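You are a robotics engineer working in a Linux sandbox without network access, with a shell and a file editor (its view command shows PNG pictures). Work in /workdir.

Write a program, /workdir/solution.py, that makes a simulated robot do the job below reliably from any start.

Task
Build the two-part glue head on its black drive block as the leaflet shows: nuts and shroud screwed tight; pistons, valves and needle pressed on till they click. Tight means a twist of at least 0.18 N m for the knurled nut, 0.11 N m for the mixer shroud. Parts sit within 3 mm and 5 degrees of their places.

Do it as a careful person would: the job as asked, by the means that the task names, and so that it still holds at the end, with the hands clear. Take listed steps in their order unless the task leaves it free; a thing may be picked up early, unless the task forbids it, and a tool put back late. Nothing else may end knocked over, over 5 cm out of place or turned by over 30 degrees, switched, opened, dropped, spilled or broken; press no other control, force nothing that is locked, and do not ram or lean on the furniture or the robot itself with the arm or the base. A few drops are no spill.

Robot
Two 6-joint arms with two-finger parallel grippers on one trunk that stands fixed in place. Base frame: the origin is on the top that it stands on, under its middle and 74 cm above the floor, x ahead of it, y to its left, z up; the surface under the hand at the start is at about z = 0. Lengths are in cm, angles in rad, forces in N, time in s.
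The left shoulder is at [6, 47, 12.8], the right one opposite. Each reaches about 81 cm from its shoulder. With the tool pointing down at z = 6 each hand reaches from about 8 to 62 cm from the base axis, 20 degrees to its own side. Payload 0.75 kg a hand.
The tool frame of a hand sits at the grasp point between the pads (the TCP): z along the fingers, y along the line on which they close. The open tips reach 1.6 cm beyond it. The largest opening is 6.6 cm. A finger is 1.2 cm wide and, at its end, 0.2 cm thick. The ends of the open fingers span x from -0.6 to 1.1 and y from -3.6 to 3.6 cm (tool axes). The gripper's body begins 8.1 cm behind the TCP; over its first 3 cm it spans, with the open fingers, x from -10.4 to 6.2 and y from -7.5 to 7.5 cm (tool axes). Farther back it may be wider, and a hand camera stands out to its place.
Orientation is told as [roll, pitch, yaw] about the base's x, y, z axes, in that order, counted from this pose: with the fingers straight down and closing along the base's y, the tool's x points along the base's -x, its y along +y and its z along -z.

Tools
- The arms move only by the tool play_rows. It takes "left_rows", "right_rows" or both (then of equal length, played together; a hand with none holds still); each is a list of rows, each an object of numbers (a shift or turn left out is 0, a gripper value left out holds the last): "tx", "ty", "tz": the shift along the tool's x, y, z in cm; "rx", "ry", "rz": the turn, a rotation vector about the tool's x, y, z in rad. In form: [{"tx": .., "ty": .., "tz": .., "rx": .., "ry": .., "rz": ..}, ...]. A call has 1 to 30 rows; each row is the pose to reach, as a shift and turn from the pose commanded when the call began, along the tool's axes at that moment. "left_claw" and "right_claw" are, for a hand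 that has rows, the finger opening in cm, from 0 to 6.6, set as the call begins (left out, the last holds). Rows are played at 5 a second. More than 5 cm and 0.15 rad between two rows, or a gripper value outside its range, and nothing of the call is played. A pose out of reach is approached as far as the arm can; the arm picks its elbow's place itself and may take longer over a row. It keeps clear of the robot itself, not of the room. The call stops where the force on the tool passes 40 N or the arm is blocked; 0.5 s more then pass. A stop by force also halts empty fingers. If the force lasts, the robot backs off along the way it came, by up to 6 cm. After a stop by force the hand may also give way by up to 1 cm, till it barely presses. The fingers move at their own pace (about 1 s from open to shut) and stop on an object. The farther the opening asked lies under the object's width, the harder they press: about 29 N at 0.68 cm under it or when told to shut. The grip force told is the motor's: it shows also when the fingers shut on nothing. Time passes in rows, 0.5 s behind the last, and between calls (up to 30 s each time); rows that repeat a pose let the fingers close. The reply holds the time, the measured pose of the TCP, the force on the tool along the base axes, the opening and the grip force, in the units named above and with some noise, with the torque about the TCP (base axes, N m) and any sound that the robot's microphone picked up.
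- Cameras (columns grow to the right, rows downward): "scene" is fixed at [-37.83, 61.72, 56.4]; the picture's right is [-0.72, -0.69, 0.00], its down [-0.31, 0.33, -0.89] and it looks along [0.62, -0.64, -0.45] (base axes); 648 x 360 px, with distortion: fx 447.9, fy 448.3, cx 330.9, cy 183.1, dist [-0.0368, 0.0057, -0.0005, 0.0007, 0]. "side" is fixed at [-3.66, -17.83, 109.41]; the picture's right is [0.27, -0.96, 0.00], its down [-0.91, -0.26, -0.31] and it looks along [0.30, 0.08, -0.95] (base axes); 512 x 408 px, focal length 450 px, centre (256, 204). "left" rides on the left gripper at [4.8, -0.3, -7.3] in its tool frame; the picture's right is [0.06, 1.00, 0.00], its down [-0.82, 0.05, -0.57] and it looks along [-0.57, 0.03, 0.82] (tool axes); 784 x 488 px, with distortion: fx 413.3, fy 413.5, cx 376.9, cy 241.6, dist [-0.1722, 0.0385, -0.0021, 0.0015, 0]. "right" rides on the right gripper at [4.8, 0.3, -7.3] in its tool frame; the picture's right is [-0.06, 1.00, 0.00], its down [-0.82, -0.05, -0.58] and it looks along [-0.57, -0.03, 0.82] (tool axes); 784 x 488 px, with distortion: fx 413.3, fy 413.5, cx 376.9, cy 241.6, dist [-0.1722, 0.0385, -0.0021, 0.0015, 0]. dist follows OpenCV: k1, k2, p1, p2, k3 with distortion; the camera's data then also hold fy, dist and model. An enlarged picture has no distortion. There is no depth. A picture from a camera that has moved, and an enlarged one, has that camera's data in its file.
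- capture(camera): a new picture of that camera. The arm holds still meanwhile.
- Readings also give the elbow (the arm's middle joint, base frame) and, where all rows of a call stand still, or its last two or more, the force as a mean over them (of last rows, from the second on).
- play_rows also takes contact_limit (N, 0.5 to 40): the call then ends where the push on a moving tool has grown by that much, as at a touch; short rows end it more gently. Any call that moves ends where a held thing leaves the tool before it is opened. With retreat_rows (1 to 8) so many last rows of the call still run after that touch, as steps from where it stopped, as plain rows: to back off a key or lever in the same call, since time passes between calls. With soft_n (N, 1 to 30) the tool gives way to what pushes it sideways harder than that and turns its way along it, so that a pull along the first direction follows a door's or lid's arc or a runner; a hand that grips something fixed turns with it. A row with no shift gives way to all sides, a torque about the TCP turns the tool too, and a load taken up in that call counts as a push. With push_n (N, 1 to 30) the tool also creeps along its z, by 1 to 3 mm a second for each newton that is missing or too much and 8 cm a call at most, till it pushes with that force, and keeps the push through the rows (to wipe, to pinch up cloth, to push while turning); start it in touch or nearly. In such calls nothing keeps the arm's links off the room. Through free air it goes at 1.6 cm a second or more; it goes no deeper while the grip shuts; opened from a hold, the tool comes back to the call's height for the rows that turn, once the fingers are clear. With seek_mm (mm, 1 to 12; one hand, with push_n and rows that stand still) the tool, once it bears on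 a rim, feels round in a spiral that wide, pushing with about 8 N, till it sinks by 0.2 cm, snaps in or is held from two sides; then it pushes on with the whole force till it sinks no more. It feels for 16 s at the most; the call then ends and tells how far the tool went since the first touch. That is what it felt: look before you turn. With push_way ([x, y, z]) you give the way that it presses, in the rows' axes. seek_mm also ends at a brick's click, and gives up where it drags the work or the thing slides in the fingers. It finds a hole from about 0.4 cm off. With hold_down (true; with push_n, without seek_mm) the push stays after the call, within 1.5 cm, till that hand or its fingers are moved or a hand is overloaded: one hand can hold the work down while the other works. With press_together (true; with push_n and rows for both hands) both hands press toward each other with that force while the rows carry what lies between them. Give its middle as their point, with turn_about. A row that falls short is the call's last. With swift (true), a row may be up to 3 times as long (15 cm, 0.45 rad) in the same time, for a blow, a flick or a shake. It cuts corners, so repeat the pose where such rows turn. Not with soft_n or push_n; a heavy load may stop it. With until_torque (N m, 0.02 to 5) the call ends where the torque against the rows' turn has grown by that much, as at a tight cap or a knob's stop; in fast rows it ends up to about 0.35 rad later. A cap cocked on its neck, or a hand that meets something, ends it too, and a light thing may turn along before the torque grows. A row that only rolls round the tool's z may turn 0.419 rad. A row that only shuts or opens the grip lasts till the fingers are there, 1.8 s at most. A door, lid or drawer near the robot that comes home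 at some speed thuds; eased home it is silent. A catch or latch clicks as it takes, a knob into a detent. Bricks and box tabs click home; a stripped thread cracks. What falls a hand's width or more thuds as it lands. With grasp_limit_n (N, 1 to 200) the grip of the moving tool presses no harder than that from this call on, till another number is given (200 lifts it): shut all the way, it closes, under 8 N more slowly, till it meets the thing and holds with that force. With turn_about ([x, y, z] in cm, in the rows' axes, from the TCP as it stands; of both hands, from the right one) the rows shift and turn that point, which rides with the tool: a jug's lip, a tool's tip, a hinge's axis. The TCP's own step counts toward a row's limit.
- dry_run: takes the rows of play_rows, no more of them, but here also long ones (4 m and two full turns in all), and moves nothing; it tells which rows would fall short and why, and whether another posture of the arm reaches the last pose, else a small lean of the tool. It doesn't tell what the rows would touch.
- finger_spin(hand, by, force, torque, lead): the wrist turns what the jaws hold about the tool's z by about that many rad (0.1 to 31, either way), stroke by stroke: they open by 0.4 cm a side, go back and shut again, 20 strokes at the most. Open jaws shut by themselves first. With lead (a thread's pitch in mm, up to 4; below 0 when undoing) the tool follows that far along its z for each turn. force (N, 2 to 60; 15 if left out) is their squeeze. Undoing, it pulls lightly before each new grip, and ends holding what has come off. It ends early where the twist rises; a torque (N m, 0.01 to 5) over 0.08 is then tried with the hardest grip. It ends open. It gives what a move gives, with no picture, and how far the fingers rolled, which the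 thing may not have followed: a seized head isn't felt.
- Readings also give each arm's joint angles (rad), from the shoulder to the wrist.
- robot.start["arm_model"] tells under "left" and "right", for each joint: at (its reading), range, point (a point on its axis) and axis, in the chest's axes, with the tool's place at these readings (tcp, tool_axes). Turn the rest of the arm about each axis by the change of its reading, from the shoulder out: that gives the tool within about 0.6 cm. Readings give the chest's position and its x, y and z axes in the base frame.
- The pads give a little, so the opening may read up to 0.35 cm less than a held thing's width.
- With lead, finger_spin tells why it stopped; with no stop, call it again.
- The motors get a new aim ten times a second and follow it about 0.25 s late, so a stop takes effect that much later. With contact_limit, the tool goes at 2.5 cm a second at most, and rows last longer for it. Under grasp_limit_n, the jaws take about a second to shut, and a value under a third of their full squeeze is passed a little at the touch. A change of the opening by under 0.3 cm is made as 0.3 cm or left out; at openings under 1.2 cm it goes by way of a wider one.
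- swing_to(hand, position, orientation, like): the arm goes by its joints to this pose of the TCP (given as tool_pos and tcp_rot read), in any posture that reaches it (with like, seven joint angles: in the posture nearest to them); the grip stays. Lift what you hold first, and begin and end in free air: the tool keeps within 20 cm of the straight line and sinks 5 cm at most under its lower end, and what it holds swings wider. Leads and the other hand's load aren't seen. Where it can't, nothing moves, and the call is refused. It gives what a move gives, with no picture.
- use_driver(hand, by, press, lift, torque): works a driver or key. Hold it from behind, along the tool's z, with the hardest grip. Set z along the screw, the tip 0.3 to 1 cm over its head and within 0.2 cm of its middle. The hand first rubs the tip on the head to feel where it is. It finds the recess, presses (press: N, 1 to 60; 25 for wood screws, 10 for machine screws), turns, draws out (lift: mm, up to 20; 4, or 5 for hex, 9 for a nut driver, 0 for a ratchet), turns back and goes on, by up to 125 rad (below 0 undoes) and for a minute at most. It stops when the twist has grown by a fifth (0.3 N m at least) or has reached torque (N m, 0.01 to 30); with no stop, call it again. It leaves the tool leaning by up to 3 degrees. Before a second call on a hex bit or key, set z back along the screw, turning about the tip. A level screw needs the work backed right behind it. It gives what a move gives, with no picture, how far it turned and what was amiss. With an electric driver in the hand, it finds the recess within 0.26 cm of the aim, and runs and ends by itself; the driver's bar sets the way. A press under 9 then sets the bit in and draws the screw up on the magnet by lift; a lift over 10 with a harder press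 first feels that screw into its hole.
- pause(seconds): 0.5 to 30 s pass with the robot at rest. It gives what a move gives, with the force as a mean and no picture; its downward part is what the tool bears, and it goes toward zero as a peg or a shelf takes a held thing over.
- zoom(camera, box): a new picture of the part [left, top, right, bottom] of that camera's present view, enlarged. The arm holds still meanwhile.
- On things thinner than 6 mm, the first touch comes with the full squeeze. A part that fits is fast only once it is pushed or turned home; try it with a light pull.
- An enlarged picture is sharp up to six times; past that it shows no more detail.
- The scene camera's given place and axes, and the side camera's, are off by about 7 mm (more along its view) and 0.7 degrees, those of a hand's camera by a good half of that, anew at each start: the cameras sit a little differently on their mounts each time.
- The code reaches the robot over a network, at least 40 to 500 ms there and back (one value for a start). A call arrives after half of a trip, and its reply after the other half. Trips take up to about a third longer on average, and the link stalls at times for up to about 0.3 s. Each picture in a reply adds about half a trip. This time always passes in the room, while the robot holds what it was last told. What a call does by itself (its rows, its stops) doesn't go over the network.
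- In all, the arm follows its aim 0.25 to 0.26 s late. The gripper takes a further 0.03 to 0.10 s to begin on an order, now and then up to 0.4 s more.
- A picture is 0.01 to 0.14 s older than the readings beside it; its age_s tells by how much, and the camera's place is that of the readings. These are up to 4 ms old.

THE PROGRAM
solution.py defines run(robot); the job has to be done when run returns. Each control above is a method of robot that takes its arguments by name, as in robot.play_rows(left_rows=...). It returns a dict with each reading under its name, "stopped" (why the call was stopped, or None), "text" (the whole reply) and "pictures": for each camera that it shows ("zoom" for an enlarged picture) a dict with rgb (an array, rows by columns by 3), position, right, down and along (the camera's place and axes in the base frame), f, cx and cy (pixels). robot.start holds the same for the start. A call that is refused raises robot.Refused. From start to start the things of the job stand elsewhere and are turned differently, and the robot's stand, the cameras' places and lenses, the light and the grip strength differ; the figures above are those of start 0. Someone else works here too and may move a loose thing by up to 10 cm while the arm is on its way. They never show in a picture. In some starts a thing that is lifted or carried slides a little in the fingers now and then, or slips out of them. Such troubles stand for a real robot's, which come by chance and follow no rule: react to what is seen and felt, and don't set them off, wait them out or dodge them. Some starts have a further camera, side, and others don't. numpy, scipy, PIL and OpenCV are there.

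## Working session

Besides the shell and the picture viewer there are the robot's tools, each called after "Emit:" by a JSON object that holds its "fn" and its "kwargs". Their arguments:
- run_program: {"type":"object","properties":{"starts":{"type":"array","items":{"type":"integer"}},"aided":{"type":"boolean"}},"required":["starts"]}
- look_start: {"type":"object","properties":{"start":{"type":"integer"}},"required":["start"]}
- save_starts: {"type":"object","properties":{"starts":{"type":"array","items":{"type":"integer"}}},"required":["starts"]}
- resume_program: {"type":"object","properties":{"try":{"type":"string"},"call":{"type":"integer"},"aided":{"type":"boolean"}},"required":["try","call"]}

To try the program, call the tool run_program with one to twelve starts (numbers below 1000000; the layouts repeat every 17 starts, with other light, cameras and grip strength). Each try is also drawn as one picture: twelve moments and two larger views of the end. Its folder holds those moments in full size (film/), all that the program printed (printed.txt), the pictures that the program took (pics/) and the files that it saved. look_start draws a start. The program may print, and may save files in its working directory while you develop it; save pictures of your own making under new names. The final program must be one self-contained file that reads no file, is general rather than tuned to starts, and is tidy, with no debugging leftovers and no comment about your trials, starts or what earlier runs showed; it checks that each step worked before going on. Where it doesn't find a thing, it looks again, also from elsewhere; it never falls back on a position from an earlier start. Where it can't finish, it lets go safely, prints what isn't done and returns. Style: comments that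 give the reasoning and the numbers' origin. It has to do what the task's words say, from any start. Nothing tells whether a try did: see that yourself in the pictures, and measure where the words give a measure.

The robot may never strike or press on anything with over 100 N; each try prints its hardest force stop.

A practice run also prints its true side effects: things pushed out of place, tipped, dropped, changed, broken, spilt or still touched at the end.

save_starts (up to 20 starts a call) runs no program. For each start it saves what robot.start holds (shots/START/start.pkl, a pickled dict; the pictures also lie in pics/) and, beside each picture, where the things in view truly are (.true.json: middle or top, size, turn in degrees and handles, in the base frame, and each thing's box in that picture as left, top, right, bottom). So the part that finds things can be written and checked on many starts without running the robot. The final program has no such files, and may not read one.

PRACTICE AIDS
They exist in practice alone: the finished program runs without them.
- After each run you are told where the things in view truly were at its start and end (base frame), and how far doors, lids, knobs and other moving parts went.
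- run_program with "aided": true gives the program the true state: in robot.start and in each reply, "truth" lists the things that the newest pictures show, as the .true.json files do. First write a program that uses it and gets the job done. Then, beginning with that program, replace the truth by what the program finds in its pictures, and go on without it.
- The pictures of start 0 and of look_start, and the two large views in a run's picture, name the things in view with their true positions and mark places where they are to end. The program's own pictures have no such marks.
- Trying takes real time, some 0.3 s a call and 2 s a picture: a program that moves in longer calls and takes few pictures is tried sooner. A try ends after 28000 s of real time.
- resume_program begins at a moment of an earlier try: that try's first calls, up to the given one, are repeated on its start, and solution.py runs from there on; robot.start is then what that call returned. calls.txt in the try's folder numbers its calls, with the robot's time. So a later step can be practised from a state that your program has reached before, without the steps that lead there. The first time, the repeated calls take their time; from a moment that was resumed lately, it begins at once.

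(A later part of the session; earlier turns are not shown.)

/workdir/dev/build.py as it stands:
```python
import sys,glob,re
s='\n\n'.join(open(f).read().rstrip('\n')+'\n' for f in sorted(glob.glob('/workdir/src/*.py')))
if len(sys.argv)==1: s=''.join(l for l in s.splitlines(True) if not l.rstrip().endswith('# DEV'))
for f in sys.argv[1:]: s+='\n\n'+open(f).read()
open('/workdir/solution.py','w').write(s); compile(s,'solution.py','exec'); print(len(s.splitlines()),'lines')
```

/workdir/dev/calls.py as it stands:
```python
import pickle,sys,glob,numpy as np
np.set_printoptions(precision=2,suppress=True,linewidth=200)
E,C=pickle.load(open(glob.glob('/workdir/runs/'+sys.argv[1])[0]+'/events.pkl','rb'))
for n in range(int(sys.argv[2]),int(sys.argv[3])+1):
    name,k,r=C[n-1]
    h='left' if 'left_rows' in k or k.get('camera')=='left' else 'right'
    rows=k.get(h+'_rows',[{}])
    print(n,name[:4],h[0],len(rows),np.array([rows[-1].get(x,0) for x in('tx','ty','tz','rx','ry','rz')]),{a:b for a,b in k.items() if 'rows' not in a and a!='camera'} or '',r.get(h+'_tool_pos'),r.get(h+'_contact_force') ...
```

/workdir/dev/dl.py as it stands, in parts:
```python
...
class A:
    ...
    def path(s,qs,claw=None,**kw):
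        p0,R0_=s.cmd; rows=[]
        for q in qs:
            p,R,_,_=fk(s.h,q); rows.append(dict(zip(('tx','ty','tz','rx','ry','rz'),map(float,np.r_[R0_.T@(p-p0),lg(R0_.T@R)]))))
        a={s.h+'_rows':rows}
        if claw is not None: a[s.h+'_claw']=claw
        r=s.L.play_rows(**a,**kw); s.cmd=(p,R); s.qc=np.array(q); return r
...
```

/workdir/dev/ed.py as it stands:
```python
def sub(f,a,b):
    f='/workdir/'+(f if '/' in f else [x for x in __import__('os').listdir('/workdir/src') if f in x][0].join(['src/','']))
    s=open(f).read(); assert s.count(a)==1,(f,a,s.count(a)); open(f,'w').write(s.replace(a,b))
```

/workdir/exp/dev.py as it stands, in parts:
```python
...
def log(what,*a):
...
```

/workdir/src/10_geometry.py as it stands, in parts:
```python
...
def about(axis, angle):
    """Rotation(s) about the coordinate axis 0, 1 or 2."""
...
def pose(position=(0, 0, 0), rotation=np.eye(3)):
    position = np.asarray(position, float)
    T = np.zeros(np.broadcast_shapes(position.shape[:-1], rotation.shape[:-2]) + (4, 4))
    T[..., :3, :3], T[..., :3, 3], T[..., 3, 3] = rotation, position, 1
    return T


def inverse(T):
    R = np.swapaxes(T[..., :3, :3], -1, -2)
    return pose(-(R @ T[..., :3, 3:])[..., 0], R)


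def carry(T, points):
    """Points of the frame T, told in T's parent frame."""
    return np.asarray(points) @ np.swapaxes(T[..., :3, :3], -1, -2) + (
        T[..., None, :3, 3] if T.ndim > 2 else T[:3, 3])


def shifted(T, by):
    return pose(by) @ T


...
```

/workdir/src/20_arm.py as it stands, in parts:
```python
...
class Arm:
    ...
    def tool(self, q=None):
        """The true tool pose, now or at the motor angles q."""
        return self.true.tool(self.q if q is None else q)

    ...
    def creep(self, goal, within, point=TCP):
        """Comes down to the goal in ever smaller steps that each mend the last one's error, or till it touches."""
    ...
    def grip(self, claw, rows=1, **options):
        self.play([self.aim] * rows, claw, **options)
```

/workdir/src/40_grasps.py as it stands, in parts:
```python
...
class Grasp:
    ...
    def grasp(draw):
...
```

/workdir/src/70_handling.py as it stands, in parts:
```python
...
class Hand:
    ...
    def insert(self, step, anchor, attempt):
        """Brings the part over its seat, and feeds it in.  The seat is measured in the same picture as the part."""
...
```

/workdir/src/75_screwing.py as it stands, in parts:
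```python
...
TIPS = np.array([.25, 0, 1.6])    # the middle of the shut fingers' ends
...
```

```bash
cd /workdir; cat > dev/lg.sh <<'E'
#!/bin/bash
# lg.sh RUN from to : log lines by call number
awk -v a=${2:-0} -v b=${3:-9999} '$1+0>=a && $1+0<=b' /workdir/runs/$1/log.txt | grep -v " find \|^[0-9]* cal\|first" | sed 's/  */ /g; s/\[ /[/g; s/ \]/]/g; s/-0\. /0 /g; s/\b0\././g' | cut -c1-150
E
chmod +x dev/lg.sh; dev/lg.sh 026_start5 120 312
```

```text
123 in hand q .19 a 83 [.54 -.06 -.02] [-.1 -9.4 -.9] err [-.39 -.97 -.29] tilt 79/91 
134 TROUBLE Trouble('it is not seen in the fingers')
134 PLAN check valve [13.57 .77 .88] left lean -90 cost 20.5 (3.1 1.1) ('lay', array([36.3 , .29]))
136 before q .62 a 63 [.05 -.04 -.08] [. -.5 17.8] err [.13 -.06 -.] tilt 89/88 
136 PLAN check valve [13.56 .83 .8] right lean -112 cost 19.5 (1.8 1.4) ('lay', array([36.3 , .29]))
140 before q .56 a 69 [.13 -.05 -.07] [0 -.6 -.6] err [.05 .04 -.07] tilt 89/88 
144 gripped 1.37 [-.09 -.01 .08] B 1
147 in hand q .63 a 85 [.07 -.03 .06] [.2 .3 .5] err [-.08 -.06 -.08] tilt 88/87 
156 PLAN check valve [37. 1.5 .73] left lean 35 cost 8.5 (2.1 .3) ('stand', array([23.5, 30.]))
159 before q .74 a 66 [.22 .19 -.1] [0 .3 .6] err [0 .11 -.17] tilt 88/88 
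163 gripped 1.37 [-.06 .11 -.14] B -0
166 in hand q .68 a 42 [-.33 -.02 .12] [.1 5.2 .1] err [-.21 -.03 -.28] tilt 5/1 
172 PLAN check valve [23.5 30. 1.4] left lean 0 cost 1.1 (.3 .8) seat
174 before q .64 a 56 [.16 -.07 .03] [. . .] err [-.07 -.09 -.07] tilt 0/0 
178 gripped 1.37 [.03 .01 .07] B 2
181 in hand q .74 a 71 [-.02 -.01 -.04] [.3 .3 .] err [-.04 .03 -.11] tilt 0/0 
181 anchor q .44 a 115 [.03 -.04 .11] [0 -.1 .2] err [.01 -.03 -.18] tilt 0/0 
189 entry [.03 -.04 1.11] [-.8 -.4] B -9 1.37 
190 down [-.05 .01 .97] [-.1 .] B 4 1.37 
191 shove [-.08 .04 .81] [.2 .] B 4 1.37 
192 press 7 [-.08 .06 .66] [.3 .2] B 5 1.37 
192 TROUBLE Trouble('it did not go home')
196 in hand q .73 a 72 [0 0 .] [.2 .1 -.] err [-.05 -.03 -.16] tilt 0/0 
196 anchor q .45 a 112 [-.01 -.11 .1] [.1 . .] err [-.01 .06 -.23] tilt 0/0 
203 entry [0 .03 1.21] [-.9 -.4] B -5 1.37 
204 down [-.07 -.05 .73] [-.1 -.2] B 4 1.37 
205 press 7 [-.05 -.04 .56] [.2 -.] B 12 1.37 
210 seated q .64 a 41 [-.06 0 .22] [.8 -2.2 .] err [-.11 -.02 .12] tilt 2/3 
215 push 7 [-.11 .26 -.31] [1. .4] B 2 .0 
216 push 10 [-.13 .28 -.37] [.5 .2] B 11 .0 
217 push 13 [-.14 .29 -.39] [.4 .2] B 18 .0 
218 push 16 [-.15 .28 -.41] [.5 .2] B 23 .0 
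219 ! heard: snap
219 push 19 [-.01 .31 -.8] [1.4 .5] B 23 .0 CLICK
221 DONE check valve 373.0
221 PLAN check valve [18.12 -5.91 .61] right lean 45 cost 9.8 (2.9 .3) ('stand', array([22., -33.]))
224 before q .74 a 63 [-.04 -.05 .08] [0 1.6 4.2] err [.05 .1 -.01] tilt 88/88 
230 gripped 1.37 [.02 .02 -.07] B -0
233 in hand q .60 a 44 [-.22 -.03 .35] [-.8 4.5 -.8] err [-.12 .07 -.33] tilt 5/1 
239 PLAN check valve [22. -33. 1.4] right lean 0 cost 1.4 (.3 1.1) seat
241 before q .62 a 57 [.15 .13 .06] [0 . .] err [.01 .1 -.04] tilt 0/0 
248 gripped 1.37 [-.16 .11 -.01] B -1
251 in hand q .69 a 68 [-.01 -.03 .02] [.7 .2 -.] err [.01 .11 -.15] tilt 1/0 
251 anchor q .62 a 113 [.05 .09 .07] [.1 -.1 -.] err [-.01 .1 -.09] tilt 0/0 
257 entry [.07 .37 1.11] [-.4 .3] B 4 1.37 
258 down [.06 -.04 .82] [.2 -.1] B -7 1.37 
259 press 9 [.04 -.11 .33] [-.7 .4] B 9 1.37 
260 ! heard: snap
260 press 12 [.05 -.15 -.13] [-.8 .2] B 13 1.37 CLICK
263 DONE check valve 432.9
263 PLAN mixer tube [34.79 26.75 3.35] left lean 0 cost .4 (.2 .2) seat
266 before q .60 a 48 [-.05 -.01 -.03] [-.1 -.1 -.] err [-.15 -.09 -.08] tilt 0/0 
272 gripped .89 [.01 -.03 -.04] B 0
275 in hand q .37 a 73 [-.03 -.01 .04] [0 -.7 .] err [-.02 -.05 -.16] tilt 1/0 
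275 anchor q .49 a 89 [-.02 .04 -.1] [-.1 0 .1] err [-.01 -.01 .04] tilt 0/0 
282 entry [.12 .06 1.17] [1.1 .5] B -1 .89 
283 down [-.05 .06 .53] [-.1 -.1] B -6 .89 
284 press 7 [-.12 .1 -.08] [.6 .2] B -1 .89 
288 seated q .47 a 48 [-.04 . .08] [-.7 -.3 .] err [-.06 .04 -.01] tilt 1/0 
288 DONE mixer tube 465.6
288 PLAN dosing needle [35.14 9.84 .6] left lean 68 cost 11.9 (8.0 2.5) seat
290 before q .64 a 38 [.2 0 .03] [0 -1.2 -.] err [-.2 -.21 .03] tilt 88/90 
296 gripped 1.15 [-.09 . -.01] B -0
299 in hand q .66 a 42 [-.09 -.01 .06] [-.3 -.4 -.8] err [.11 -.05 -.13] tilt 1/2 
299 anchor q .56 a 68 [-.02 .08 .02] [0 .1 -.1] err [.06 .04 -.15] tilt 0/0 
305 entry [.01 -.01 .87] [0 .2] B -3 1.15 
306 down [.02 .05 .7] [-.3 -.1] B 2 1.15 
307 shove [.12 -.06 .5] [. -.4] B 5 1.15 
308 ! heard: snap
308 press 9 [.17 -.1 .08] [.3 -.5] B 5 1.15 CLICK
311 DONE dosing needle 499.7
```

```bash
cd /workdir; dev/lg.sh 026_start5 95 123 | tail -8; dev/lg.sh 026_start2 | grep -A12 "PLAN dos\|seated.*tilt [0-9]*/[0-9]* $" | grep -v "before\|anchor\|PLAN ch\|gripped\|in hand" | tail -32; dev/lg.sh 026_start12 | grep "push\|press\|TROU\|seated" ; cd dev; OMP_NUM_THREADS=1 python3 ev.py 026_start5 2 0.8 115 123
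```

```text
108 down [-.05 -.02 .29] [-.1 -.1] B -1 3.96 
109 press 7 [-.04 .02 -.07] [.3 -.] B 1 3.96 
113 seated q .40 a 175 [-.01 .03 -.11] [-.1 -.2 -.] err [-.02 .04 -.19] tilt 0/0 
113 DONE manifold 199.6
113 PLAN check valve [13.55 .88 .77] left lean -112 * cost 18.7 (1.2 1.3) ('lay', array([22.8 , 28.79]))
115 before q .65 a 61 [-.18 .02 .02] [. .2 -3.8] err [.24 -.05 .09] tilt 90/88 
119 gripped 1.33 [.03 -.08 .01] B 1
123 in hand q .19 a 83 [.54 -.06 -.02] [-.1 -9.4 -.9] err [-.39 -.97 -.29] tilt 79/91 
113 seated q .48 a 179 [-.04 .02 -.1] [.2 -.1 -.] err [-.05 .01 -.18] tilt 0/0 
113 DONE manifold 230.1
152 entry [-.03 -.06 1.39] [1.8 .5] B -1 1.39 
153 down [.07 -.02 .91] [-.4 .2] B -6 1.39 
--
160 seated q .65 a 42 [-.02 .06 .2] [-1.1 -.1 -.] err [-.02 .09 .1] tilt 1/1 
165 push 7 [-.05 .11 -.22] [.8 .3] B 6 .0 
166 ! heard: snap
166 push 10 [-.14 .12 -.66] [.8 .4] B 7 .0 CLICK
168 DONE check valve 317.0
--
234 seated q .43 a 43 [-.04 -.02 -.12] [.1 .4 .] err [-.02 .07 -.21] tilt 0/0 
234 DONE mixer tube 424.7
234 PLAN dosing needle [32.53 -1.92 .56] left lean 68 cost 7.3 (3.3 2.5) seat
253 entry [.07 -.05 .8] [-.3 .4] B 2 1.13 
254 down [-.12 .07 .66] [-.4 .8] B -2 1.13 
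255 ! heard: snap
255 shove [.05 .06 .16] [.5 -.1] B 6 1.13 CLICK
258 DONE dosing needle 469.5
87 press 7 [-.02 -.04 -.08] [-.2 -.1] B -4 3.97 
91 seated q .48 a 188 [.01 -.01 -.15] [. -.2 -.] err [-.01 -.01 -.22] tilt 0/0 
122 press 7 [-.03 -.04 .61] [-.2 .1] B 4 1.36 
127 seated q .65 a 43 [-.03 .05 .3] [-1.6 -.6 -.] err [-.04 .09 .09] tilt 2/1 
136 push 7 [-.06 .1 -.28] [.4 .2] B 4 .0 
137 push 10 [-.05 .15 -.35] [.5 .2] B 10 .0 
138 push 13 [-.03 .15 -.81] [1. .3] B 11 .0 CLICK
180 press 9 [-.03 -.05 .44] [-.1 .1] B 8 1.39 
181 press 12 [-.03 -.05 -.03] [-.4 .2] B 9 1.39 CLICK
204 seated q .45 a 51 [. .07 .08] [-.5 -.6 -.] err [-.03 .1 -.01] tilt 1/0 
```

View /tmp/a.png

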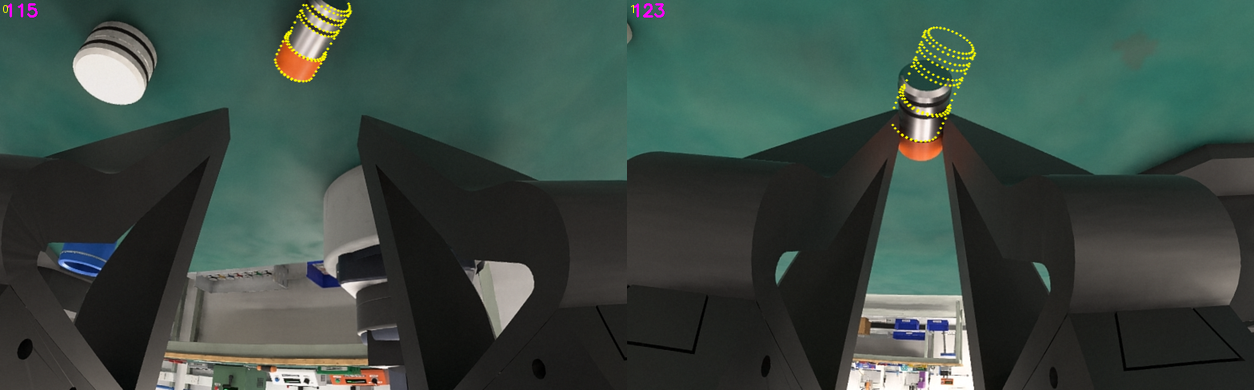

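```bash
cd /workdir; cat > /tmp/e.py <<'E'
import sys; sys.path.insert(0,'/workdir/dev')
from ed import sub
sub('70_hand',"""        held = inverse(arm.tool()) @ plan.start
        arm.grip(0, 5""","""        held = inverse(arm.tool()) @ plan.start
        if plan.grasp.makeshift:   # the pads will square it up, and it is laid down that much turned
            askew = (heading_of(arm.tool()[:3, 1]) - heading_of(plan.start[:3, 2]) + np.pi / 4) % (np.pi / 2) - np.pi / 4
            start, plan.goal = (swung(where, Z * plan.grasp.hold, askew) for where in (plan.start, plan.goal))
            held = inverse(arm.tool()) @ start
        arm.grip(0, 5""")
sub('10_geom',"def aligning(a, b):",'''def swung(T, point, angle):
    """The pose T turned about the vertical through a point of its own."""
    pivot = carry(T, point)
    return pose(pivot, about(2, angle)) @ shifted(T, -pivot)


def heading_of(direction):
    return np.arctan2(direction[1], direction[0])


def aligning(a, b):''')
sub('75_screw',"arm.creep(shifted(tool, .2 * Z), .06, TIPS)","arm.creep(shifted(tool, -.2 * Z), .06, TIPS)")
E
python3 /tmp/e.py; grep -n "aligning\|angle_between" src/*.py | cut -c1-80; python3 dev/build.py exp/dev.py
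```

```text
src/10_geometry.py:60:def aligning(a, b):
src/10_geometry.py:67:def angle_between(a, b):
1941 lines
```

Emit:
{"fn": "run_program", "kwargs": {"starts": [0,1,3,4,6,7,8,9,10,11], "aided": true}}

```text
start 0: the program ran to its end; ended at 1026 s after 609 calls; force stops 1, the hardest at 40 N; side effects: none; picture: runs/027_start0/film.png
truly, at the start (base frame, cm): resin barrel middle [3.7, 22.8, 2.5], turned 87.0 degrees; hardener barrel middle [39.4, -3.7, 2.5], turned 37.0 degrees; manifold middle [31.8, 17.0, 3.0], turned -30.0 degrees; mixer tube middle [20.6, -0.2, 4.2], turned 5.0 degrees; large piston middle [32.2, -3.3, 0.9], turned -14.0 degrees; small piston middle [40.1, -13.2, 0.9], turned 108.0 degrees; knurled nut middle [32.6, 25.5, 1.1], turned 178.0 degrees; check valve middle [12.2, -10.3, 0.7], turned -27.0 degrees; knurled nut middle [36.8, -38.8, 1.1], turned 77.0 degrees; check valve middle [41.3, 3.7, 0.7], turned -66.0 degrees; mixer shroud middle [12.1, -18.7, 1.4], turned -157.0 degrees; dosing needle middle [32.4, -23.1, 1.4], turned 67.0 degrees; parts box middle [61.7, 38.4, 2.3], turned -87.0 degrees; peg board middle [30.2, -23.2, 0.9], turned -69.0 degrees; push fitting middle [57.1, -45.3, 1.8], turned -94.0 degrees; push fitting middle [57.1, -50.3, 1.8], turned -89.0 degrees
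truly, at the end (base frame, cm): resin barrel middle [24.5, -0.9, 5.9], turned 178.0 degrees; hardener barrel middle [24.5, -5.1, 5.9], turned 52.0 degrees; manifold middle [24.5, -3.0, 10.9], turned -90.0 degrees; mixer tube middle [24.5, -3.0, 16.4], turned 75.0 degrees; large piston middle [24.5, -0.9, 5.5], turned -2.0 degrees; small piston middle [24.5, -5.1, 5.5], turned 134.0 degrees; knurled nut middle [24.5, 3.4, 11.5], turned 119.0 degrees; check valve middle [24.5, -5.9, 10.7], turned 96.0 degrees; knurled nut middle [24.5, -9.4, 11.5], turned 120.0 degrees; check valve middle [24.5, -0.1, 10.7], turned -73.0 degrees; mixer shroud middle [24.5, -3.0, 15.0], turned -48.0 degrees; dosing needle middle [24.5, -3.0, 20.3], turned -39.0 degrees; peg board middle [30.2, -23.3, 0.9], turned -69.0 degrees; push fitting middle [57.1, -45.3, 1.8], turned -94.0 degrees; push fitting middle [57.1, -50.3, 1.8], turned -89.0 degrees; push fitting middle [57.1, -55.4, 1.8], turned -92.0 degrees
done 12 calls 609 cpu 63 378:it did not go home|595:it did not go in

start 1: the program ran to its end; ended at 1093 s after 614 calls; force stops 0; side effects: none; picture: runs/027_start1/film.png
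truly, at the start (base frame, cm): resin barrel middle [24.3, 27.1, 2.5], turned 97.0 degrees; hardener barrel middle [27.6, -9.9, 2.5], turned -47.0 degrees; manifold middle [36.1, 24.6, 3.0], turned -119.0 degrees; mixer tube middle [16.4, 0.7, 3.4], turned 49.0 degrees; large piston middle [37.3, 3.2, 0.9], turned 49.0 degrees; small piston middle [21.5, -24.3, 0.9], turned -148.0 degrees; knurled nut middle [13.5, 18.4, 1.1], turned 78.0 degrees; check valve middle [37.5, -28.0, 0.7], turned -54.0 degrees; knurled nut middle [13.3, -29.0, 1.1], turned -14.0 degrees; check valve middle [9.0, 2.0, 0.7], turned 77.0 degrees; mixer shroud middle [21.8, -13.3, 1.4], turned 55.0 degrees; dosing needle middle [39.3, 9.0, 0.6], turned -179.0 degrees; push fitting middle [57.1, -45.4, 1.8], turned -92.0 degrees; push fitting middle [57.1, -40.3, 1.8], turned -89.0 degrees; leaflet middle [54.3, 7.5, 13.3], turned -94.0 degrees; push fitting middle [57.1, -35.3, 1.8], turned -94.0 degrees
truly, at the end (base frame, cm): resin barrel middle [24.5, 9.1, 5.9], turned 83.0 degrees; hardener barrel middle [24.5, 4.9, 5.9], turned 171.0 degrees; manifold middle [24.5, 7.0, 10.9], turned -90.0 degrees; mixer tube middle [24.5, 7.0, 16.4], turned 128.0 degrees; large piston middle [24.5, 9.1, 5.5], turned 38.0 degrees; small piston middle [24.5, 4.9, 5.5], turned -137.0 degrees; knurled nut middle [24.5, 13.4, 11.5], turned -5.0 degrees; check valve middle [24.5, 4.1, 10.7], turned -93.0 degrees; knurled nut middle [24.5, 0.6, 11.5], turned -95.0 degrees; check valve middle [24.5, 9.9, 10.7], turned -95.0 degrees; mixer shroud middle [24.5, 7.0, 15.0], turned 2.0 degrees; dosing needle middle [24.5, 7.0, 20.3], turned 30.0 degrees; push fitting middle [57.1, -40.3, 1.8], turned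 -89.0 degrees; push fitting middle [57.1, -45.4, 1.8], turned -92.0 degrees; push fitting middle [57.1, -35.3, 1.8], turned -94.0 degrees; peg board middle [35.0, -14.5, 0.9], turned -90.0 degrees
done 12 calls 614 cpu 67 413:it slipped out of the finger|438:it has slid too far in the f|458:it is not where it was|508:it did not go in

start 3: the program ran to its end; ended at 977 s after 579 calls; force stops 0; side effects: none; picture: runs/027_start3/film.png
truly, at the start (base frame, cm): resin barrel middle [34.5, 8.3, 2.5], turned -90.0 degrees; hardener barrel middle [9.1, -6.3, 2.5], turned -2.0 degrees; manifold middle [26.3, 30.4, 3.0], turned -21.0 degrees; mixer tube middle [20.8, -3.0, 4.2], turned 64.0 degrees; large piston middle [37.2, -5.6, 0.9], turned -147.0 degrees; small piston middle [22.2, -23.8, 0.9], turned 168.0 degrees; knurled nut middle [11.1, 13.7, 1.1], turned -24.0 degrees; check valve middle [42.3, -22.6, 0.7], turned 30.0 degrees; knurled nut middle [32.2, -42.9, 1.1], turned 84.0 degrees; check valve middle [30.8, -12.9, 0.7], turned 94.0 degrees; mixer shroud middle [33.6, -36.8, 1.4], turned 176.0 degrees; dosing needle middle [41.7, -4.1, 0.6], turned 78.0 degrees; peg board middle [35.0, -24.5, 0.9], turned -90.0 degrees; leaflet middle [56.1, 6.8, 13.3], turned -85.0 degrees; parts box middle [61.7, 38.3, 2.3], turned -87.0 degrees
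truly, at the end (base frame, cm): resin barrel middle [24.5, -0.9, 5.9], turned -104.0 degrees; hardener barrel middle [24.5, -5.2, 5.9], turned 119.0 degrees; manifold middle [24.5, -3.0, 10.9], turned -90.0 degrees; mixer tube middle [24.5, -3.0, 16.4], turned 137.0 degrees; large piston middle [24.5, -0.9, 5.5], turned -135.0 degrees; small piston middle [24.5, -5.1, 5.5], turned -180.0 degrees; knurled nut middle [24.5, 3.4, 11.5], turned -34.0 degrees; check valve middle [24.5, -5.9, 10.7], turned -68.0 degrees; knurled nut middle [24.5, -9.4, 11.5], turned 122.0 degrees; check valve middle [24.5, -0.1, 10.7], turned 61.0 degrees; mixer shroud middle [24.5, -3.0, 15.0], turned -38.0 degrees; dosing needle middle [24.5, -3.0, 20.3], turned -29.0 degrees; peg board middle [35.0, -24.5, 0.9], turned -90.0 degrees; push fitting middle [57.1, -45.3, 1.8], turned -94.0 degrees; push fitting middle [57.1, -50.3, 1.8], turned -89.0 degrees; push fitting middle [57.1, -55.4, 1.8], turned -92.0 degrees
done 12 calls 579 cpu 53 429:it has slid too far in the f|439:it slipped out of the finger

start 4: the program ran to its end; ended at 1103 s after 617 calls; force stops 0; side effects: none; picture: runs/027_start4/film.png
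truly, at the start (base frame, cm): resin barrel middle [14.7, 23.2, 2.5], turned -98.0 degrees; hardener barrel middle [35.7, -9.9, 2.5], turned -3.0 degrees; manifold middle [36.4, 20.8, 3.0], turned 93.0 degrees; mixer tube middle [13.2, -3.6, 3.4], turned -24.0 degrees; large piston middle [15.8, -10.7, 0.9], turned -21.0 degrees; small piston middle [36.9, 4.9, 0.9], turned -120.0 degrees; knurled nut middle [23.9, 21.2, 1.1], turned 89.0 degrees; check valve middle [32.2, -4.3, 0.7], turned 101.0 degrees; knurled nut middle [5.3, -13.4, 1.1], turned 160.0 degrees; check valve middle [44.8, -30.6, 0.7], turned 162.0 degrees; mixer shroud middle [27.5, -37.4, 1.4], turned 2.0 degrees; dosing needle middle [39.5, -31.5, 0.6], turned -131.0 degrees; peg board middle [35.0, -24.5, 0.9], turned -90.0 degrees; leaflet middle [53.7, -2.7, 13.3], turned -85.0 degrees
truly, at the end (base frame, cm): resin barrel middle [24.5, -0.9, 5.9], turned -133.0 degrees; hardener barrel middle [24.5, -5.2, 5.9], turned 11.0 degrees; manifold middle [24.5, -3.0, 10.9], turned -90.0 degrees; mixer tube middle [24.5, -3.0, 16.4], turned -101.0 degrees; large piston middle [24.5, -0.9, 5.5], turned 101.0 degrees; small piston middle [24.5, -5.1, 5.5], turned -144.0 degrees; knurled nut middle [24.5, 3.4, 11.5], turned -5.0 degrees; check valve middle [24.5, -0.1, 10.7], turned 71.0 degrees; knurled nut middle [24.5, -9.4, 11.5], turned 175.0 degrees; check valve middle [24.5, -5.9, 10.7], turned 122.0 degrees; mixer shroud middle [24.5, -3.0, 15.0], turned 6.0 degrees; dosing needle middle [24.5, -3.0, 20.3], turned 23.0 degrees; peg board middle [35.0, -24.5, 0.9], turned -90.0 degrees; push fitting middle [57.1, -45.3, 1.8], turned -94.0 degrees; push fitting middle [57.1, -50.3, 1.8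], turned -89.0 degrees; push fitting middle [57.1, -55.4, 1.8], turned -92.0 degrees
done 12 calls 617 cpu 71 464:it is not where it was

start 6: the program ran to its end; ended at 1017 s after 599 calls; force stops 0; side effects: none; picture: runs/027_start6/film.png
truly, at the start (base frame, cm): resin barrel middle [15.7, 25.0, 2.5], turned -27.0 degrees; hardener barrel middle [37.7, -26.2, 2.5], turned 15.0 degrees; manifold middle [32.0, 20.5, 3.0], turned -111.0 degrees; mixer tube middle [32.2, 1.2, 3.4], turned -9.0 degrees; large piston middle [11.5, 17.3, 0.9], turned -115.0 degrees; small piston middle [8.8, -2.2, 0.9], turned 152.0 degrees; knurled nut middle [15.0, 7.9, 1.1], turned 82.0 degrees; check valve middle [27.9, -12.3, 0.7], turned -141.0 degrees; knurled nut middle [26.7, -44.5, 1.1], turned 102.0 degrees; check valve middle [35.9, -7.6, 0.7], turned -40.0 degrees; mixer shroud middle [33.8, -17.3, 1.4], turned 93.0 degrees; dosing needle middle [27.4, 3.8, 0.6], turned -154.0 degrees; leaflet middle [53.0, -5.0, 13.3], turned -90.0 degrees; peg board middle [30.0, -29.5, 0.9], turned -90.0 degrees; parts box middle [56.7, 33.3, 2.3], turned -87.0 degrees; parts box middle [57.1, 44.8, 2.3], turned -90.0 degrees
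truly, at the end (base frame, cm): resin barrel middle [19.5, -5.9, 5.9], turned 124.0 degrees; hardener barrel middle [19.5, -10.1, 5.9], turned 49.0 degrees; manifold middle [19.5, -8.0, 10.9], turned -90.0 degrees; mixer tube middle [19.5, -8.0, 16.4], turned 1.0 degrees; large piston middle [19.5, -5.9, 5.5], turned 4.0 degrees; small piston middle [19.5, -10.1, 5.5], turned -164.0 degrees; knurled nut middle [19.5, -1.6, 11.5], turned 88.0 degrees; check valve middle [19.5, -10.9, 10.7], turned 36.0 degrees; knurled nut middle [19.5, -14.4, 11.5], turned 136.0 degrees; check valve middle [19.5, -5.1, 10.7], turned 31.0 degrees; mixer shroud middle [19.5, -8.0, 15.3], turned 145.0 degrees; dosing needle middle [27.4, 3.8, 0.6], turned -154.0 degrees; peg board middle [30.0, -29.5, 0.9], turned -90.0 degrees; push fitting middle [52.1, -50.3, 1.8], turned -94.0 degrees; push fitting middle [52.1, -55.3, 1.8], turned -89.0 degrees; push fitting middle [55.8, -49.8, 1.8], turned -85.0 degrees
Stopped: the mixer shroud is lost.
Not done: mixer shroud, dosing needle
done 10 calls 599 cpu 90 218:it is not where it was|374:it has slid too far in the f|394:it has slid too far in the f|558:the fingers did not shut on

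start 7: the program ran to its end; ended at 932 s after 520 calls; force stops 0; side effects: none; picture: runs/027_start7/film.png
truly, at the start (base frame, cm): resin barrel middle [27.4, 24.4, 2.5], turned -67.0 degrees; hardener barrel middle [42.4, -27.3, 2.5], turned 55.0 degrees; manifold middle [25.8, 12.2, 3.0], turned 104.0 degrees; mixer tube middle [22.7, -11.6, 3.4], turned -126.0 degrees; large piston middle [21.3, 35.4, 0.9], turned -171.0 degrees; small piston middle [10.9, 11.8, 0.9], turned -35.0 degrees; knurled nut middle [6.1, 26.6, 1.1], turned 77.0 degrees; check valve middle [28.2, 0.5, 0.7], turned 102.0 degrees; knurled nut middle [35.9, -24.9, 1.1], turned -14.0 degrees; check valve middle [22.6, -38.5, 0.7], turned 124.0 degrees; mixer shroud middle [23.1, -28.1, 1.4], turned 170.0 degrees; dosing needle middle [7.2, -31.1, 0.6], turned 61.0 degrees; leaflet middle [50.4, 1.3, 13.3], turned -96.0 degrees; peg board middle [30.0, -19.5, 0.9], turned -90.0 degrees
truly, at the end (base frame, cm): resin barrel middle [19.5, 4.1, 5.9], turned -70.0 degrees; hardener barrel middle [19.5, -0.1, 5.9], turned -164.0 degrees; manifold middle [19.5, 2.0, 10.9], turned -90.0 degrees; mixer tube middle [19.5, 2.0, 16.4], turned -136.0 degrees; large piston middle [19.5, 4.1, 5.5], turned 155.0 degrees; small piston middle [19.5, -0.1, 5.5], turned -24.0 degrees; knurled nut middle [19.5, 8.4, 11.5], turned -8.0 degrees; check valve middle [19.5, 4.9, 10.7], turned 163.0 degrees; knurled nut middle [19.5, -4.4, 11.5], turned -1.0 degrees; check valve middle [19.5, -0.9, 10.7], turned 59.0 degrees; mixer shroud middle [19.5, 2.0, 15.0], turned -27.0 degrees; dosing needle middle [19.5, 2.0, 20.3], turned 28.0 degrees; push fitting middle [52.1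, -40.3, 1.8], turned -94.0 degrees; push fitting middle [52.1, -45.3, 1.8], turned -89.0 degrees; push fitting middle [52.1, -50.4, 1.8], turned -92.0 degrees; peg board middle [30.0, -19.5, 0.9], turned -90.0 degrees
done 12 calls 520 cpu 49 126:it did not go in|346:it is not where it was

start 8: the program ran to its end; ended at 1120 s after 635 calls; force stops 0; side effects: none; picture: runs/027_start8/film.png
truly, at the start (base frame, cm): resin barrel middle [8.0, 22.5, 2.5], turned 108.0 degrees; hardener barrel middle [41.8, -33.3, 2.5], turned -11.0 degrees; manifold middle [29.3, 12.9, 3.0], turned -76.0 degrees; mixer tube middle [27.0, -37.4, 3.4], turned -107.0 degrees; large piston middle [20.2, 31.1, 0.9], turned 106.0 degrees; small piston middle [23.2, -17.7, 0.9], turned -170.0 degrees; knurled nut middle [3.9, 7.4, 1.1], turned 32.0 degrees; check valve middle [39.1, 12.0, 0.7], turned -170.0 degrees; knurled nut middle [14.9, -6.1, 1.1], turned -142.0 degrees; check valve middle [39.2, -2.3, 0.7], turned -111.0 degrees; mixer shroud middle [40.0, 3.0, 1.4], turned -165.0 degrees; dosing needle middle [5.8, -8.1, 0.6], turned 16.0 degrees; peg board middle [35.0, -24.5, 0.9], turned -90.0 degrees; leaflet middle [56.8, 4.0, 13.3], turned -86.0 degrees
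truly, at the end (base frame, cm): resin barrel middle [24.5, -0.9, 5.9], turned -153.0 degrees; hardener barrel middle [24.5, -5.1, 5.9], turned 34.0 degrees; manifold middle [24.5, -3.0, 10.9], turned -90.0 degrees; mixer tube middle [24.5, -3.0, 16.4], turned -56.0 degrees; large piston middle [24.5, -0.9, 5.5], turned 84.0 degrees; small piston middle [24.5, -5.1, 5.5], turned -148.0 degrees; knurled nut middle [24.5, 3.4, 11.5], turned -16.0 degrees; check valve middle [24.5, -0.1, 10.7], turned -99.0 degrees; knurled nut middle [24.5, -9.4, 11.5], turned 104.0 degrees; check valve middle [24.5, -5.9, 10.7], turned 136.0 degrees; mixer shroud middle [40.0, 3.0, 1.4], turned -165.0 degrees; dosing needle middle [5.8, -8.1, 0.6], turned 16.0 degrees; peg board middle [35.0, -24.5, 0.9], turned -90.0 degrees; push fitting middle [57.1, -45.3, 1.8], turned -94.0 degrees; push fitting middle [57.1, -50.3, 1.8], turned -89.0 degrees; push fitting middle [57.1, -55.4, 1.8], turned -92.0 degrees
Stopped: the mixer tube is lost.
Not done: mixer tube, mixer shroud, dosing needle
done 9 calls 635 cpu 75 387:it has slid too far in the f|448:it is not seen in the finger|450:it is not seen in the finger|465:it is not seen in the finger|475:it is not seen in the finger|477:it is not seen in the finger|491:it is not seen in the finger|501:it is not seen in the finger|503:it is not seen in the finger|517:it is not seen in the finger|527:it is not seen in the finger|529:it is not seen in the finger|543:

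start 9: the program ran to its end; ended at 895 s after 601 calls; force stops 0; side effects: none; picture: runs/027_start9/film.png
truly, at the start (base frame, cm): resin barrel middle [4.5, 24.7, 2.5], turned -27.0 degrees; hardener barrel middle [29.7, 0.7, 2.5], turned 169.0 degrees; manifold middle [31.3, 11.9, 3.0], turned 73.0 degrees; mixer tube middle [16.3, -26.8, 3.4], turned 67.0 degrees; large piston middle [18.6, 25.9, 0.9], turned -33.0 degrees; small piston middle [11.5, -7.6, 0.9], turned -11.0 degrees; knurled nut middle [24.9, 24.3, 1.1], turned -56.0 degrees; check valve middle [14.9, -19.2, 0.7], turned 30.0 degrees; knurled nut middle [23.3, -18.8, 1.1], turned 132.0 degrees; check valve middle [2.0, -27.2, 0.7], turned -143.0 degrees; mixer shroud middle [22.5, -9.4, 1.7], turned -20.0 degrees; dosing needle middle [23.0, -23.3, 0.6], turned 155.0 degrees; peg board middle [30.0, -19.5, 0.9], turned -90.0 degrees; leaflet middle [50.2, -6.1, 13.3], turned -94.0 degrees; push fitting middle [52.1, -40.3, 1.8], turned -94.0 degrees; push fitting middle [55.8, -39.8, 1.8], turned -85.0 degrees
truly, at the end (base frame, cm): resin barrel middle [4.5, 24.7, 2.5], turned -27.0 degrees; hardener barrel middle [29.7, 0.7, 2.5], turned 169.0 degrees; manifold middle [31.3, 11.9, 3.0], turned 73.0 degrees; mixer tube middle [16.3, -26.8, 3.4], turned 67.0 degrees; large piston middle [19.5, 4.1, 5.5], turned -33.0 degrees; small piston middle [22.1, -33.1, 1.0], turned 85.0 degrees; knurled nut middle [24.9, 24.3, 1.1], turned -56.0 degrees; check valve middle [14.9, -19.2, 0.7], turned 30.0 degrees; knurled nut middle [23.3, -18.8, 1.1], turned 132.0 degrees; check valve middle [2.0, -27.2, 0.7], turned -143.0 degrees; mixer shroud middle [22.5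, -9.4, 1.7], turned -20.0 degrees; dosing needle middle [23.0, -23.3, 0.6], turned 155.0 degrees; push fitting middle [52.1, -40.3, 1.8], turned -94.0 degrees; push fitting middle [52.1, -45.3, 1.8], turned -89.0 degrees; push fitting middle [52.1, -50.4, 1.8], turned -92.0 degrees; peg board middle [30.0, -19.5, 0.9], turned -90.0 degrees
Stopped: small piston: it does not go in.
Not done: small piston, resin barrel, hardener barrel, manifold, knurled nut, knurled nut, check valve, check valve, mixer tube, mixer shroud, dosing needle
done 1 calls 601 cpu 46 88:it did not go in|102:it did not go in|122:it is not where it was|156:it did not go in|166:it did not go in|180:it did not go in|194:it did not go in|206:it does not go in|221:it did not go in|231:it did not go in|245:it did not go in|259:it did not go in|271:it does not go in|291:it did not go in|302:it did not go in|316:it did not go in|326:it did not go in|338:it does not go in|356:it did not

start 10: the program ran to its end; ended at 333 s after 205 calls; force stops 0; side effects: none; picture: runs/027_start10/film.png
truly, at the start (base frame, cm): resin barrel middle [33.8, 16.4, 2.5], turned -102.0 degrees; hardener barrel middle [38.9, 0.7, 2.5], turned -47.0 degrees; manifold middle [27.2, 38.7, 3.0], turned 29.0 degrees; mixer tube middle [24.6, -5.2, 3.4], turned -172.0 degrees; large piston middle [22.6, 29.0, 0.9], turned -36.0 degrees; small piston middle [9.4, 0.1, 0.9], turned 145.0 degrees; knurled nut middle [6.7, 31.7, 1.1], turned 18.0 degrees; check valve middle [19.7, -13.3, 0.7], turned 169.0 degrees; knurled nut middle [14.3, -28.0, 1.1], turned 56.0 degrees; check valve middle [38.8, 7.4, 0.7], turned -124.0 degrees; mixer shroud middle [43.1, -17.1, 1.4], turned -107.0 degrees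; dosing needle middle [26.1, -18.3, 0.6], turned -105.0 degrees; peg board middle [35.0, -14.5, 0.9], turned -90.0 degrees; leaflet middle [55.3, 17.2, 13.3], turned -95.0 degrees
truly, at the end (base frame, cm): resin barrel middle [24.5, 9.1, 5.9], turned -124.0 degrees; hardener barrel middle [24.5, 4.9, 5.9], turned 171.0 degrees; manifold middle [24.5, 7.0, 10.9], turned -90.0 degrees; mixer tube middle [24.6, -5.2, 3.4], turned -172.0 degrees; large piston middle [24.5, 9.1, 5.5], turned -48.0 degrees; small piston middle [24.5, 4.9, 5.5], turned 37.0 degrees; knurled nut middle [6.7, 31.7, 1.1], turned 18.0 degrees; check valve middle [19.7, -13.3, 0.7], turned 169.0 degrees; knurled nut middle [14.3, -28.0, 1.1], turned 56.0 degrees; check valve middle [38.8, 7.4, 0.7], turned -124.0 degrees; mixer shroud middle [43.1, -17.1, 1.4], turned -107.0 degrees; dosing needle middle [26.1, -18.3, 0.6], turned -105.0 degrees; push fitting middle [57.1, -40.3, 1.8], turned -89.0 degrees; push fitting middle [57.1, -45.4, 1.8], turned -92.0 degrees; push fitting middle [57.1, -35.3, 1.8], turned -94.0 degrees; peg board middle [35.0, -14.5, 0.9], turned -90.0 degrees
Stopped: knurled nut: the hand met something.
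Not done: knurled nut, knurled nut, check valve, check valve, mixer tube, mixer shroud, dosing needle
done 5 calls 205 cpu 43 183:the hand was stopped on its |186:the hand met something|189:the hand met something|192:the hand met something|195:the hand met something|198:the hand met something|201:the hand met something|204:the hand met something

start 11: the program ran to its end; ended at 205 s after 92 calls; force stops 0; side effects: none; picture: runs/027_start11/film.png
truly, at the start (base frame, cm): resin barrel middle [28.1, 11.3, 2.5], turned -82.0 degrees; hardener barrel middle [29.6, -35.8, 2.5], turned -70.0 degrees; manifold middle [17.4, 29.8, 3.0], turned 147.0 degrees; mixer tube middle [36.3, -16.2, 4.2], turned 81.0 degrees; large piston middle [11.8, 19.8, 0.9], turned 21.0 degrees; small piston middle [32.2, 6.5, 0.9], turned 9.0 degrees; knurled nut middle [9.8, -8.2, 1.1], turned 39.0 degrees; check valve middle [12.8, 8.5, 0.7], turned -34.0 degrees; knurled nut middle [18.9, -45.4, 1.1], turned 92.0 degrees; check valve middle [21.6, -20.0, 0.7], turned -89.0 degrees; mixer shroud middle [23.0, -16.6, 1.4], turned -97.0 degrees; dosing needle middle [14.7, -25.6, 0.6], turned 32.0 degrees; peg board middle [34.9, -14.5, 0.9], turned -96.0 degrees; parts box middle [57.1, 49.8, 2.3], turned -90.0 degrees; parts box middle [56.7, 38.3, 2.3], turned -87.0 degrees; leaflet middle [50.3, -8.9, 13.3], turned -91.0 degrees
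truly, at the end (base frame, cm): resin barrel middle [28.1, 11.3, 2.5], turned -82.0 degrees; hardener barrel middle [29.6, -35.8, 2.5], turned -70.0 degrees; manifold middle [17.4, 29.8, 3.0], turned 147.0 degrees; mixer tube middle [36.3, -16.2, 4.2], turned 81.0 degrees; large piston middle [11.8, 19.8, 0.9], turned 21.0 degrees; small piston middle [32.2, 6.5, 0.9], turned 9.0 degrees; knurled nut middle [9.8, -8.2, 1.1], turned 39.0 degrees; check valve middle [28.2, 35.0, 0.8], turned 155.0 degrees; knurled nut middle [18.9, -45.4, 1.1], turned 92.0 degrees; check valve middle [21.6, -20.0, 0.7], turned -89.0 degrees; mixer shroud middle [23.0, -16.6, 1.4], turned -97.0 degrees; dosing needle middle [14.7, -25.6, 0.6], turned 32.0 degrees; push fitting middle [52.1, -45.3, 1.8], turned -94.0 degrees; push fitting middle [52.1, -50.3, 1.8], turned -89.0 degrees; push fitting middle [52.1, -55.4, 1.8], turned -92.0 degrees; spare fitting bin middle [54.0, -50.0, 3.5], turned -88.0 degrees
Stopped: mixer tube: no hand can take it.
Not done: large piston, small piston, resin barrel, hardener barrel, manifold, knurled nut, knurled nut, check valve, check valve, mixer tube, mixer shroud, dosing needle
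done 0 calls 92 cpu 53 91:no hand can take it|91:no hand can take it|91:no hand can take it|91:no hand can take it|91:no hand can take it|91:no hand can take it|91:no hand can take it|91:no hand can take it
```

```bash
cd /workdir
dev/lg.sh 027_start6 540 562; echo; dev/lg.sh 027_start10 176 190; python3 dev/calls.py 027_start10 181 186; echo; dev/lg.sh 027_start9 76 125
```

```text
540 down [-.15 -.09 4.97] [-.3 .2] B 1 2.05 
541 down [-.14 -.11 2.79] [-.3 .2] B -0 2.05 
542 down [-.15 -.1 .61] [-.3 -.] B 1 2.05 
548 seated q .52 a 66 [.01 .01 -.17] [.5 -.3 -.] err [-.01 -.02 -.24] tilt 1/0 
553 stroke 5.50 tw .03 [.02 .07 -.26] 2.08
555 ! stopped in row 18 (right hand): the held thing left the tool; the commanded pose is now the measured one
555 stroke 10.13 tw -.11 [-1.16 .89 -.42] 1.46
558 TROUBLE Lost('the fingers did not shut on it')

176 entry [-.03 -.01 3.38] [1.8 1.] B -4 3.96 
177 down [.1 .03 2.4] [.4 -.1] B -14 3.96 
178 down [.03 -.1 .1] [-.1 .] B -3 3.96 
182 seated q .44 a 182 [-.03 .02 .01] [.3 .4 -.1] err [-.01 .01 -.07] tilt 0/0 
182 DONE manifold 308.7
182 PLAN knurled nut [6.88 31.76 1.03] left lean 12 cost 1.4 (.7 .6) seat
183 ! left hand out of reach, approached as far as the arm can: row 13 (row 13: the arm would meet the robot's body;
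183 TROUBLE Trouble('the hand was stopped on its way')
183 PLAN knurled nut [6.88 31.76 1.03] left lean 12 cost 1.4 (.7 .6) seat
185 before q .89 a 34 [-.01 -.02 -.] [. 0 -.] err [-.01 -.09 -.07] tilt 0/0 
186 ! left hand out of reach, approached as far as the arm can: row 2 (row 2: the arm would meet the robot's body; s
186 TROUBLE Trouble('the hand met something')
186 PLAN knurled nut [6.87 31.75 1.03] left lean 12 cost 1.4 (.7 .6) seat
188 before q .87 a 34 [-.02 -.01 .] [. 0 -.] err [-.04 -.1 -.07] tilt 0/0 
189 ! left hand out of reach, approached as far as the arm can: row 2 (row 2: the arm would meet the robot's body; s
189 TROUBLE Trouble('the hand met something')
189 PLAN knurled nut [6.85 31.74 1.03] left lean 12 cost 1.4 (.7 .6) seat
181 play l 4 [-0.2  -0.12 -7.31 -0.01 -0.01  0.  ]  [24.46, 6.8, 18.03] [1.1, -2.6, -5.1] 5.96  
182 capt l 1 [0 0 0 0 0 0]  None None None  
183 play l 13 [ 26.01 -17.24  12.54   0.11   0.24  -1.3 ] {'left_claw': 4.5} [6.62, 31.42, 6.39] [0.8, -0.2, 3.7] 4.46  
184 play l 1 [-0.36  0.04  0.86  0.   -0.   -0.  ] {'left_claw': 4.5} [6.73, 31.45, 5.47] [-0.9, 0.9, 4.4] 4.46  
185 capt l 1 [0 0 0 0 0 0]  None None None  
186 play l 2 [-0.5   0.07  2.03 -0.   -0.   -0.  ]  [6.77, 31.39, 4.55] [-0.3, -1.0, 3.3] 4.46  

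77 gripped 2.63 [-.02 -.05 -.16] B -2
80 in hand q .48 a 47 [-.18 .04 -.32] [1.4 -14.5 .2] err [-.03 .02 .03] tilt 15/0 
80 anchor q .53 a 156 [-.08 .02 .03] [.1 .2 .] 
86 entry [.05 -.05 1.33] [.5 .4] B 4 2.63 
87 down [.06 -.15 1.3] [-.8 -.2] B 3 2.63 
88 shove [.01 -.01 1.17] [-.7 -.2] B 11 2.63 
88 TROUBLE Trouble('it did not go in')
92 in hand q .65 a 47 [-.09 -.02 .11] [-.8 1.8 -.2] err [.01 .04 -.17] tilt 2/3 
92 anchor q .53 a 196 [-.03 .01 .05] [.2 .1 -.] 
100 entry [-.07 .02 1.04] [-.5 -.] B -8 2.63 
101 down [.02 -.14 1.02] [-.4 -.1] B 7 2.63 
102 shove [.02 -.14 1.01] [-.5 -.1] B 9 2.63 
102 TROUBLE Trouble('it did not go in')
106 in hand q .63 a 46 [. . -.01] [-.3 -1.2 -.1] err [.04 -.04 -.18] tilt 1/1 
106 anchor q .54 a 186 [-.02 .01 .04] [. .1 -.] 
112 entry [-.01 .03 1.1] [.8 .4] B -1 2.63 
113 down [.23 -.22 .76] [-.7 -.7] B -5 2.63 
114 shove [.23 -.25 .38] [-.8 -.5] B 1 2.63 
115 press 9 [.23 -.24 .18] [-.8 -.4] B 8 2.63 
116 ! heard: snap
116 press 12 [.25 -.28 .1] [-1.6 -.7] B 13 2.63 CLICK
119 DONE large piston 219.8
119 PLAN small piston [11.6 -7.62 .81] right lean 24 cost 3.0 (1.2 .9) seat
122 before q .00 a 40 [.07 .03 .] [0 . -.] err [5.31 1.27 -.09] tilt 0/0 
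122 TROUBLE Lost('it is not where it was')
124 PLAN small piston [6.35 -8.78 .81] right lean 125 cost 17.2 (4.6 1.2) ('lay', array([22.81, -33.]))
```

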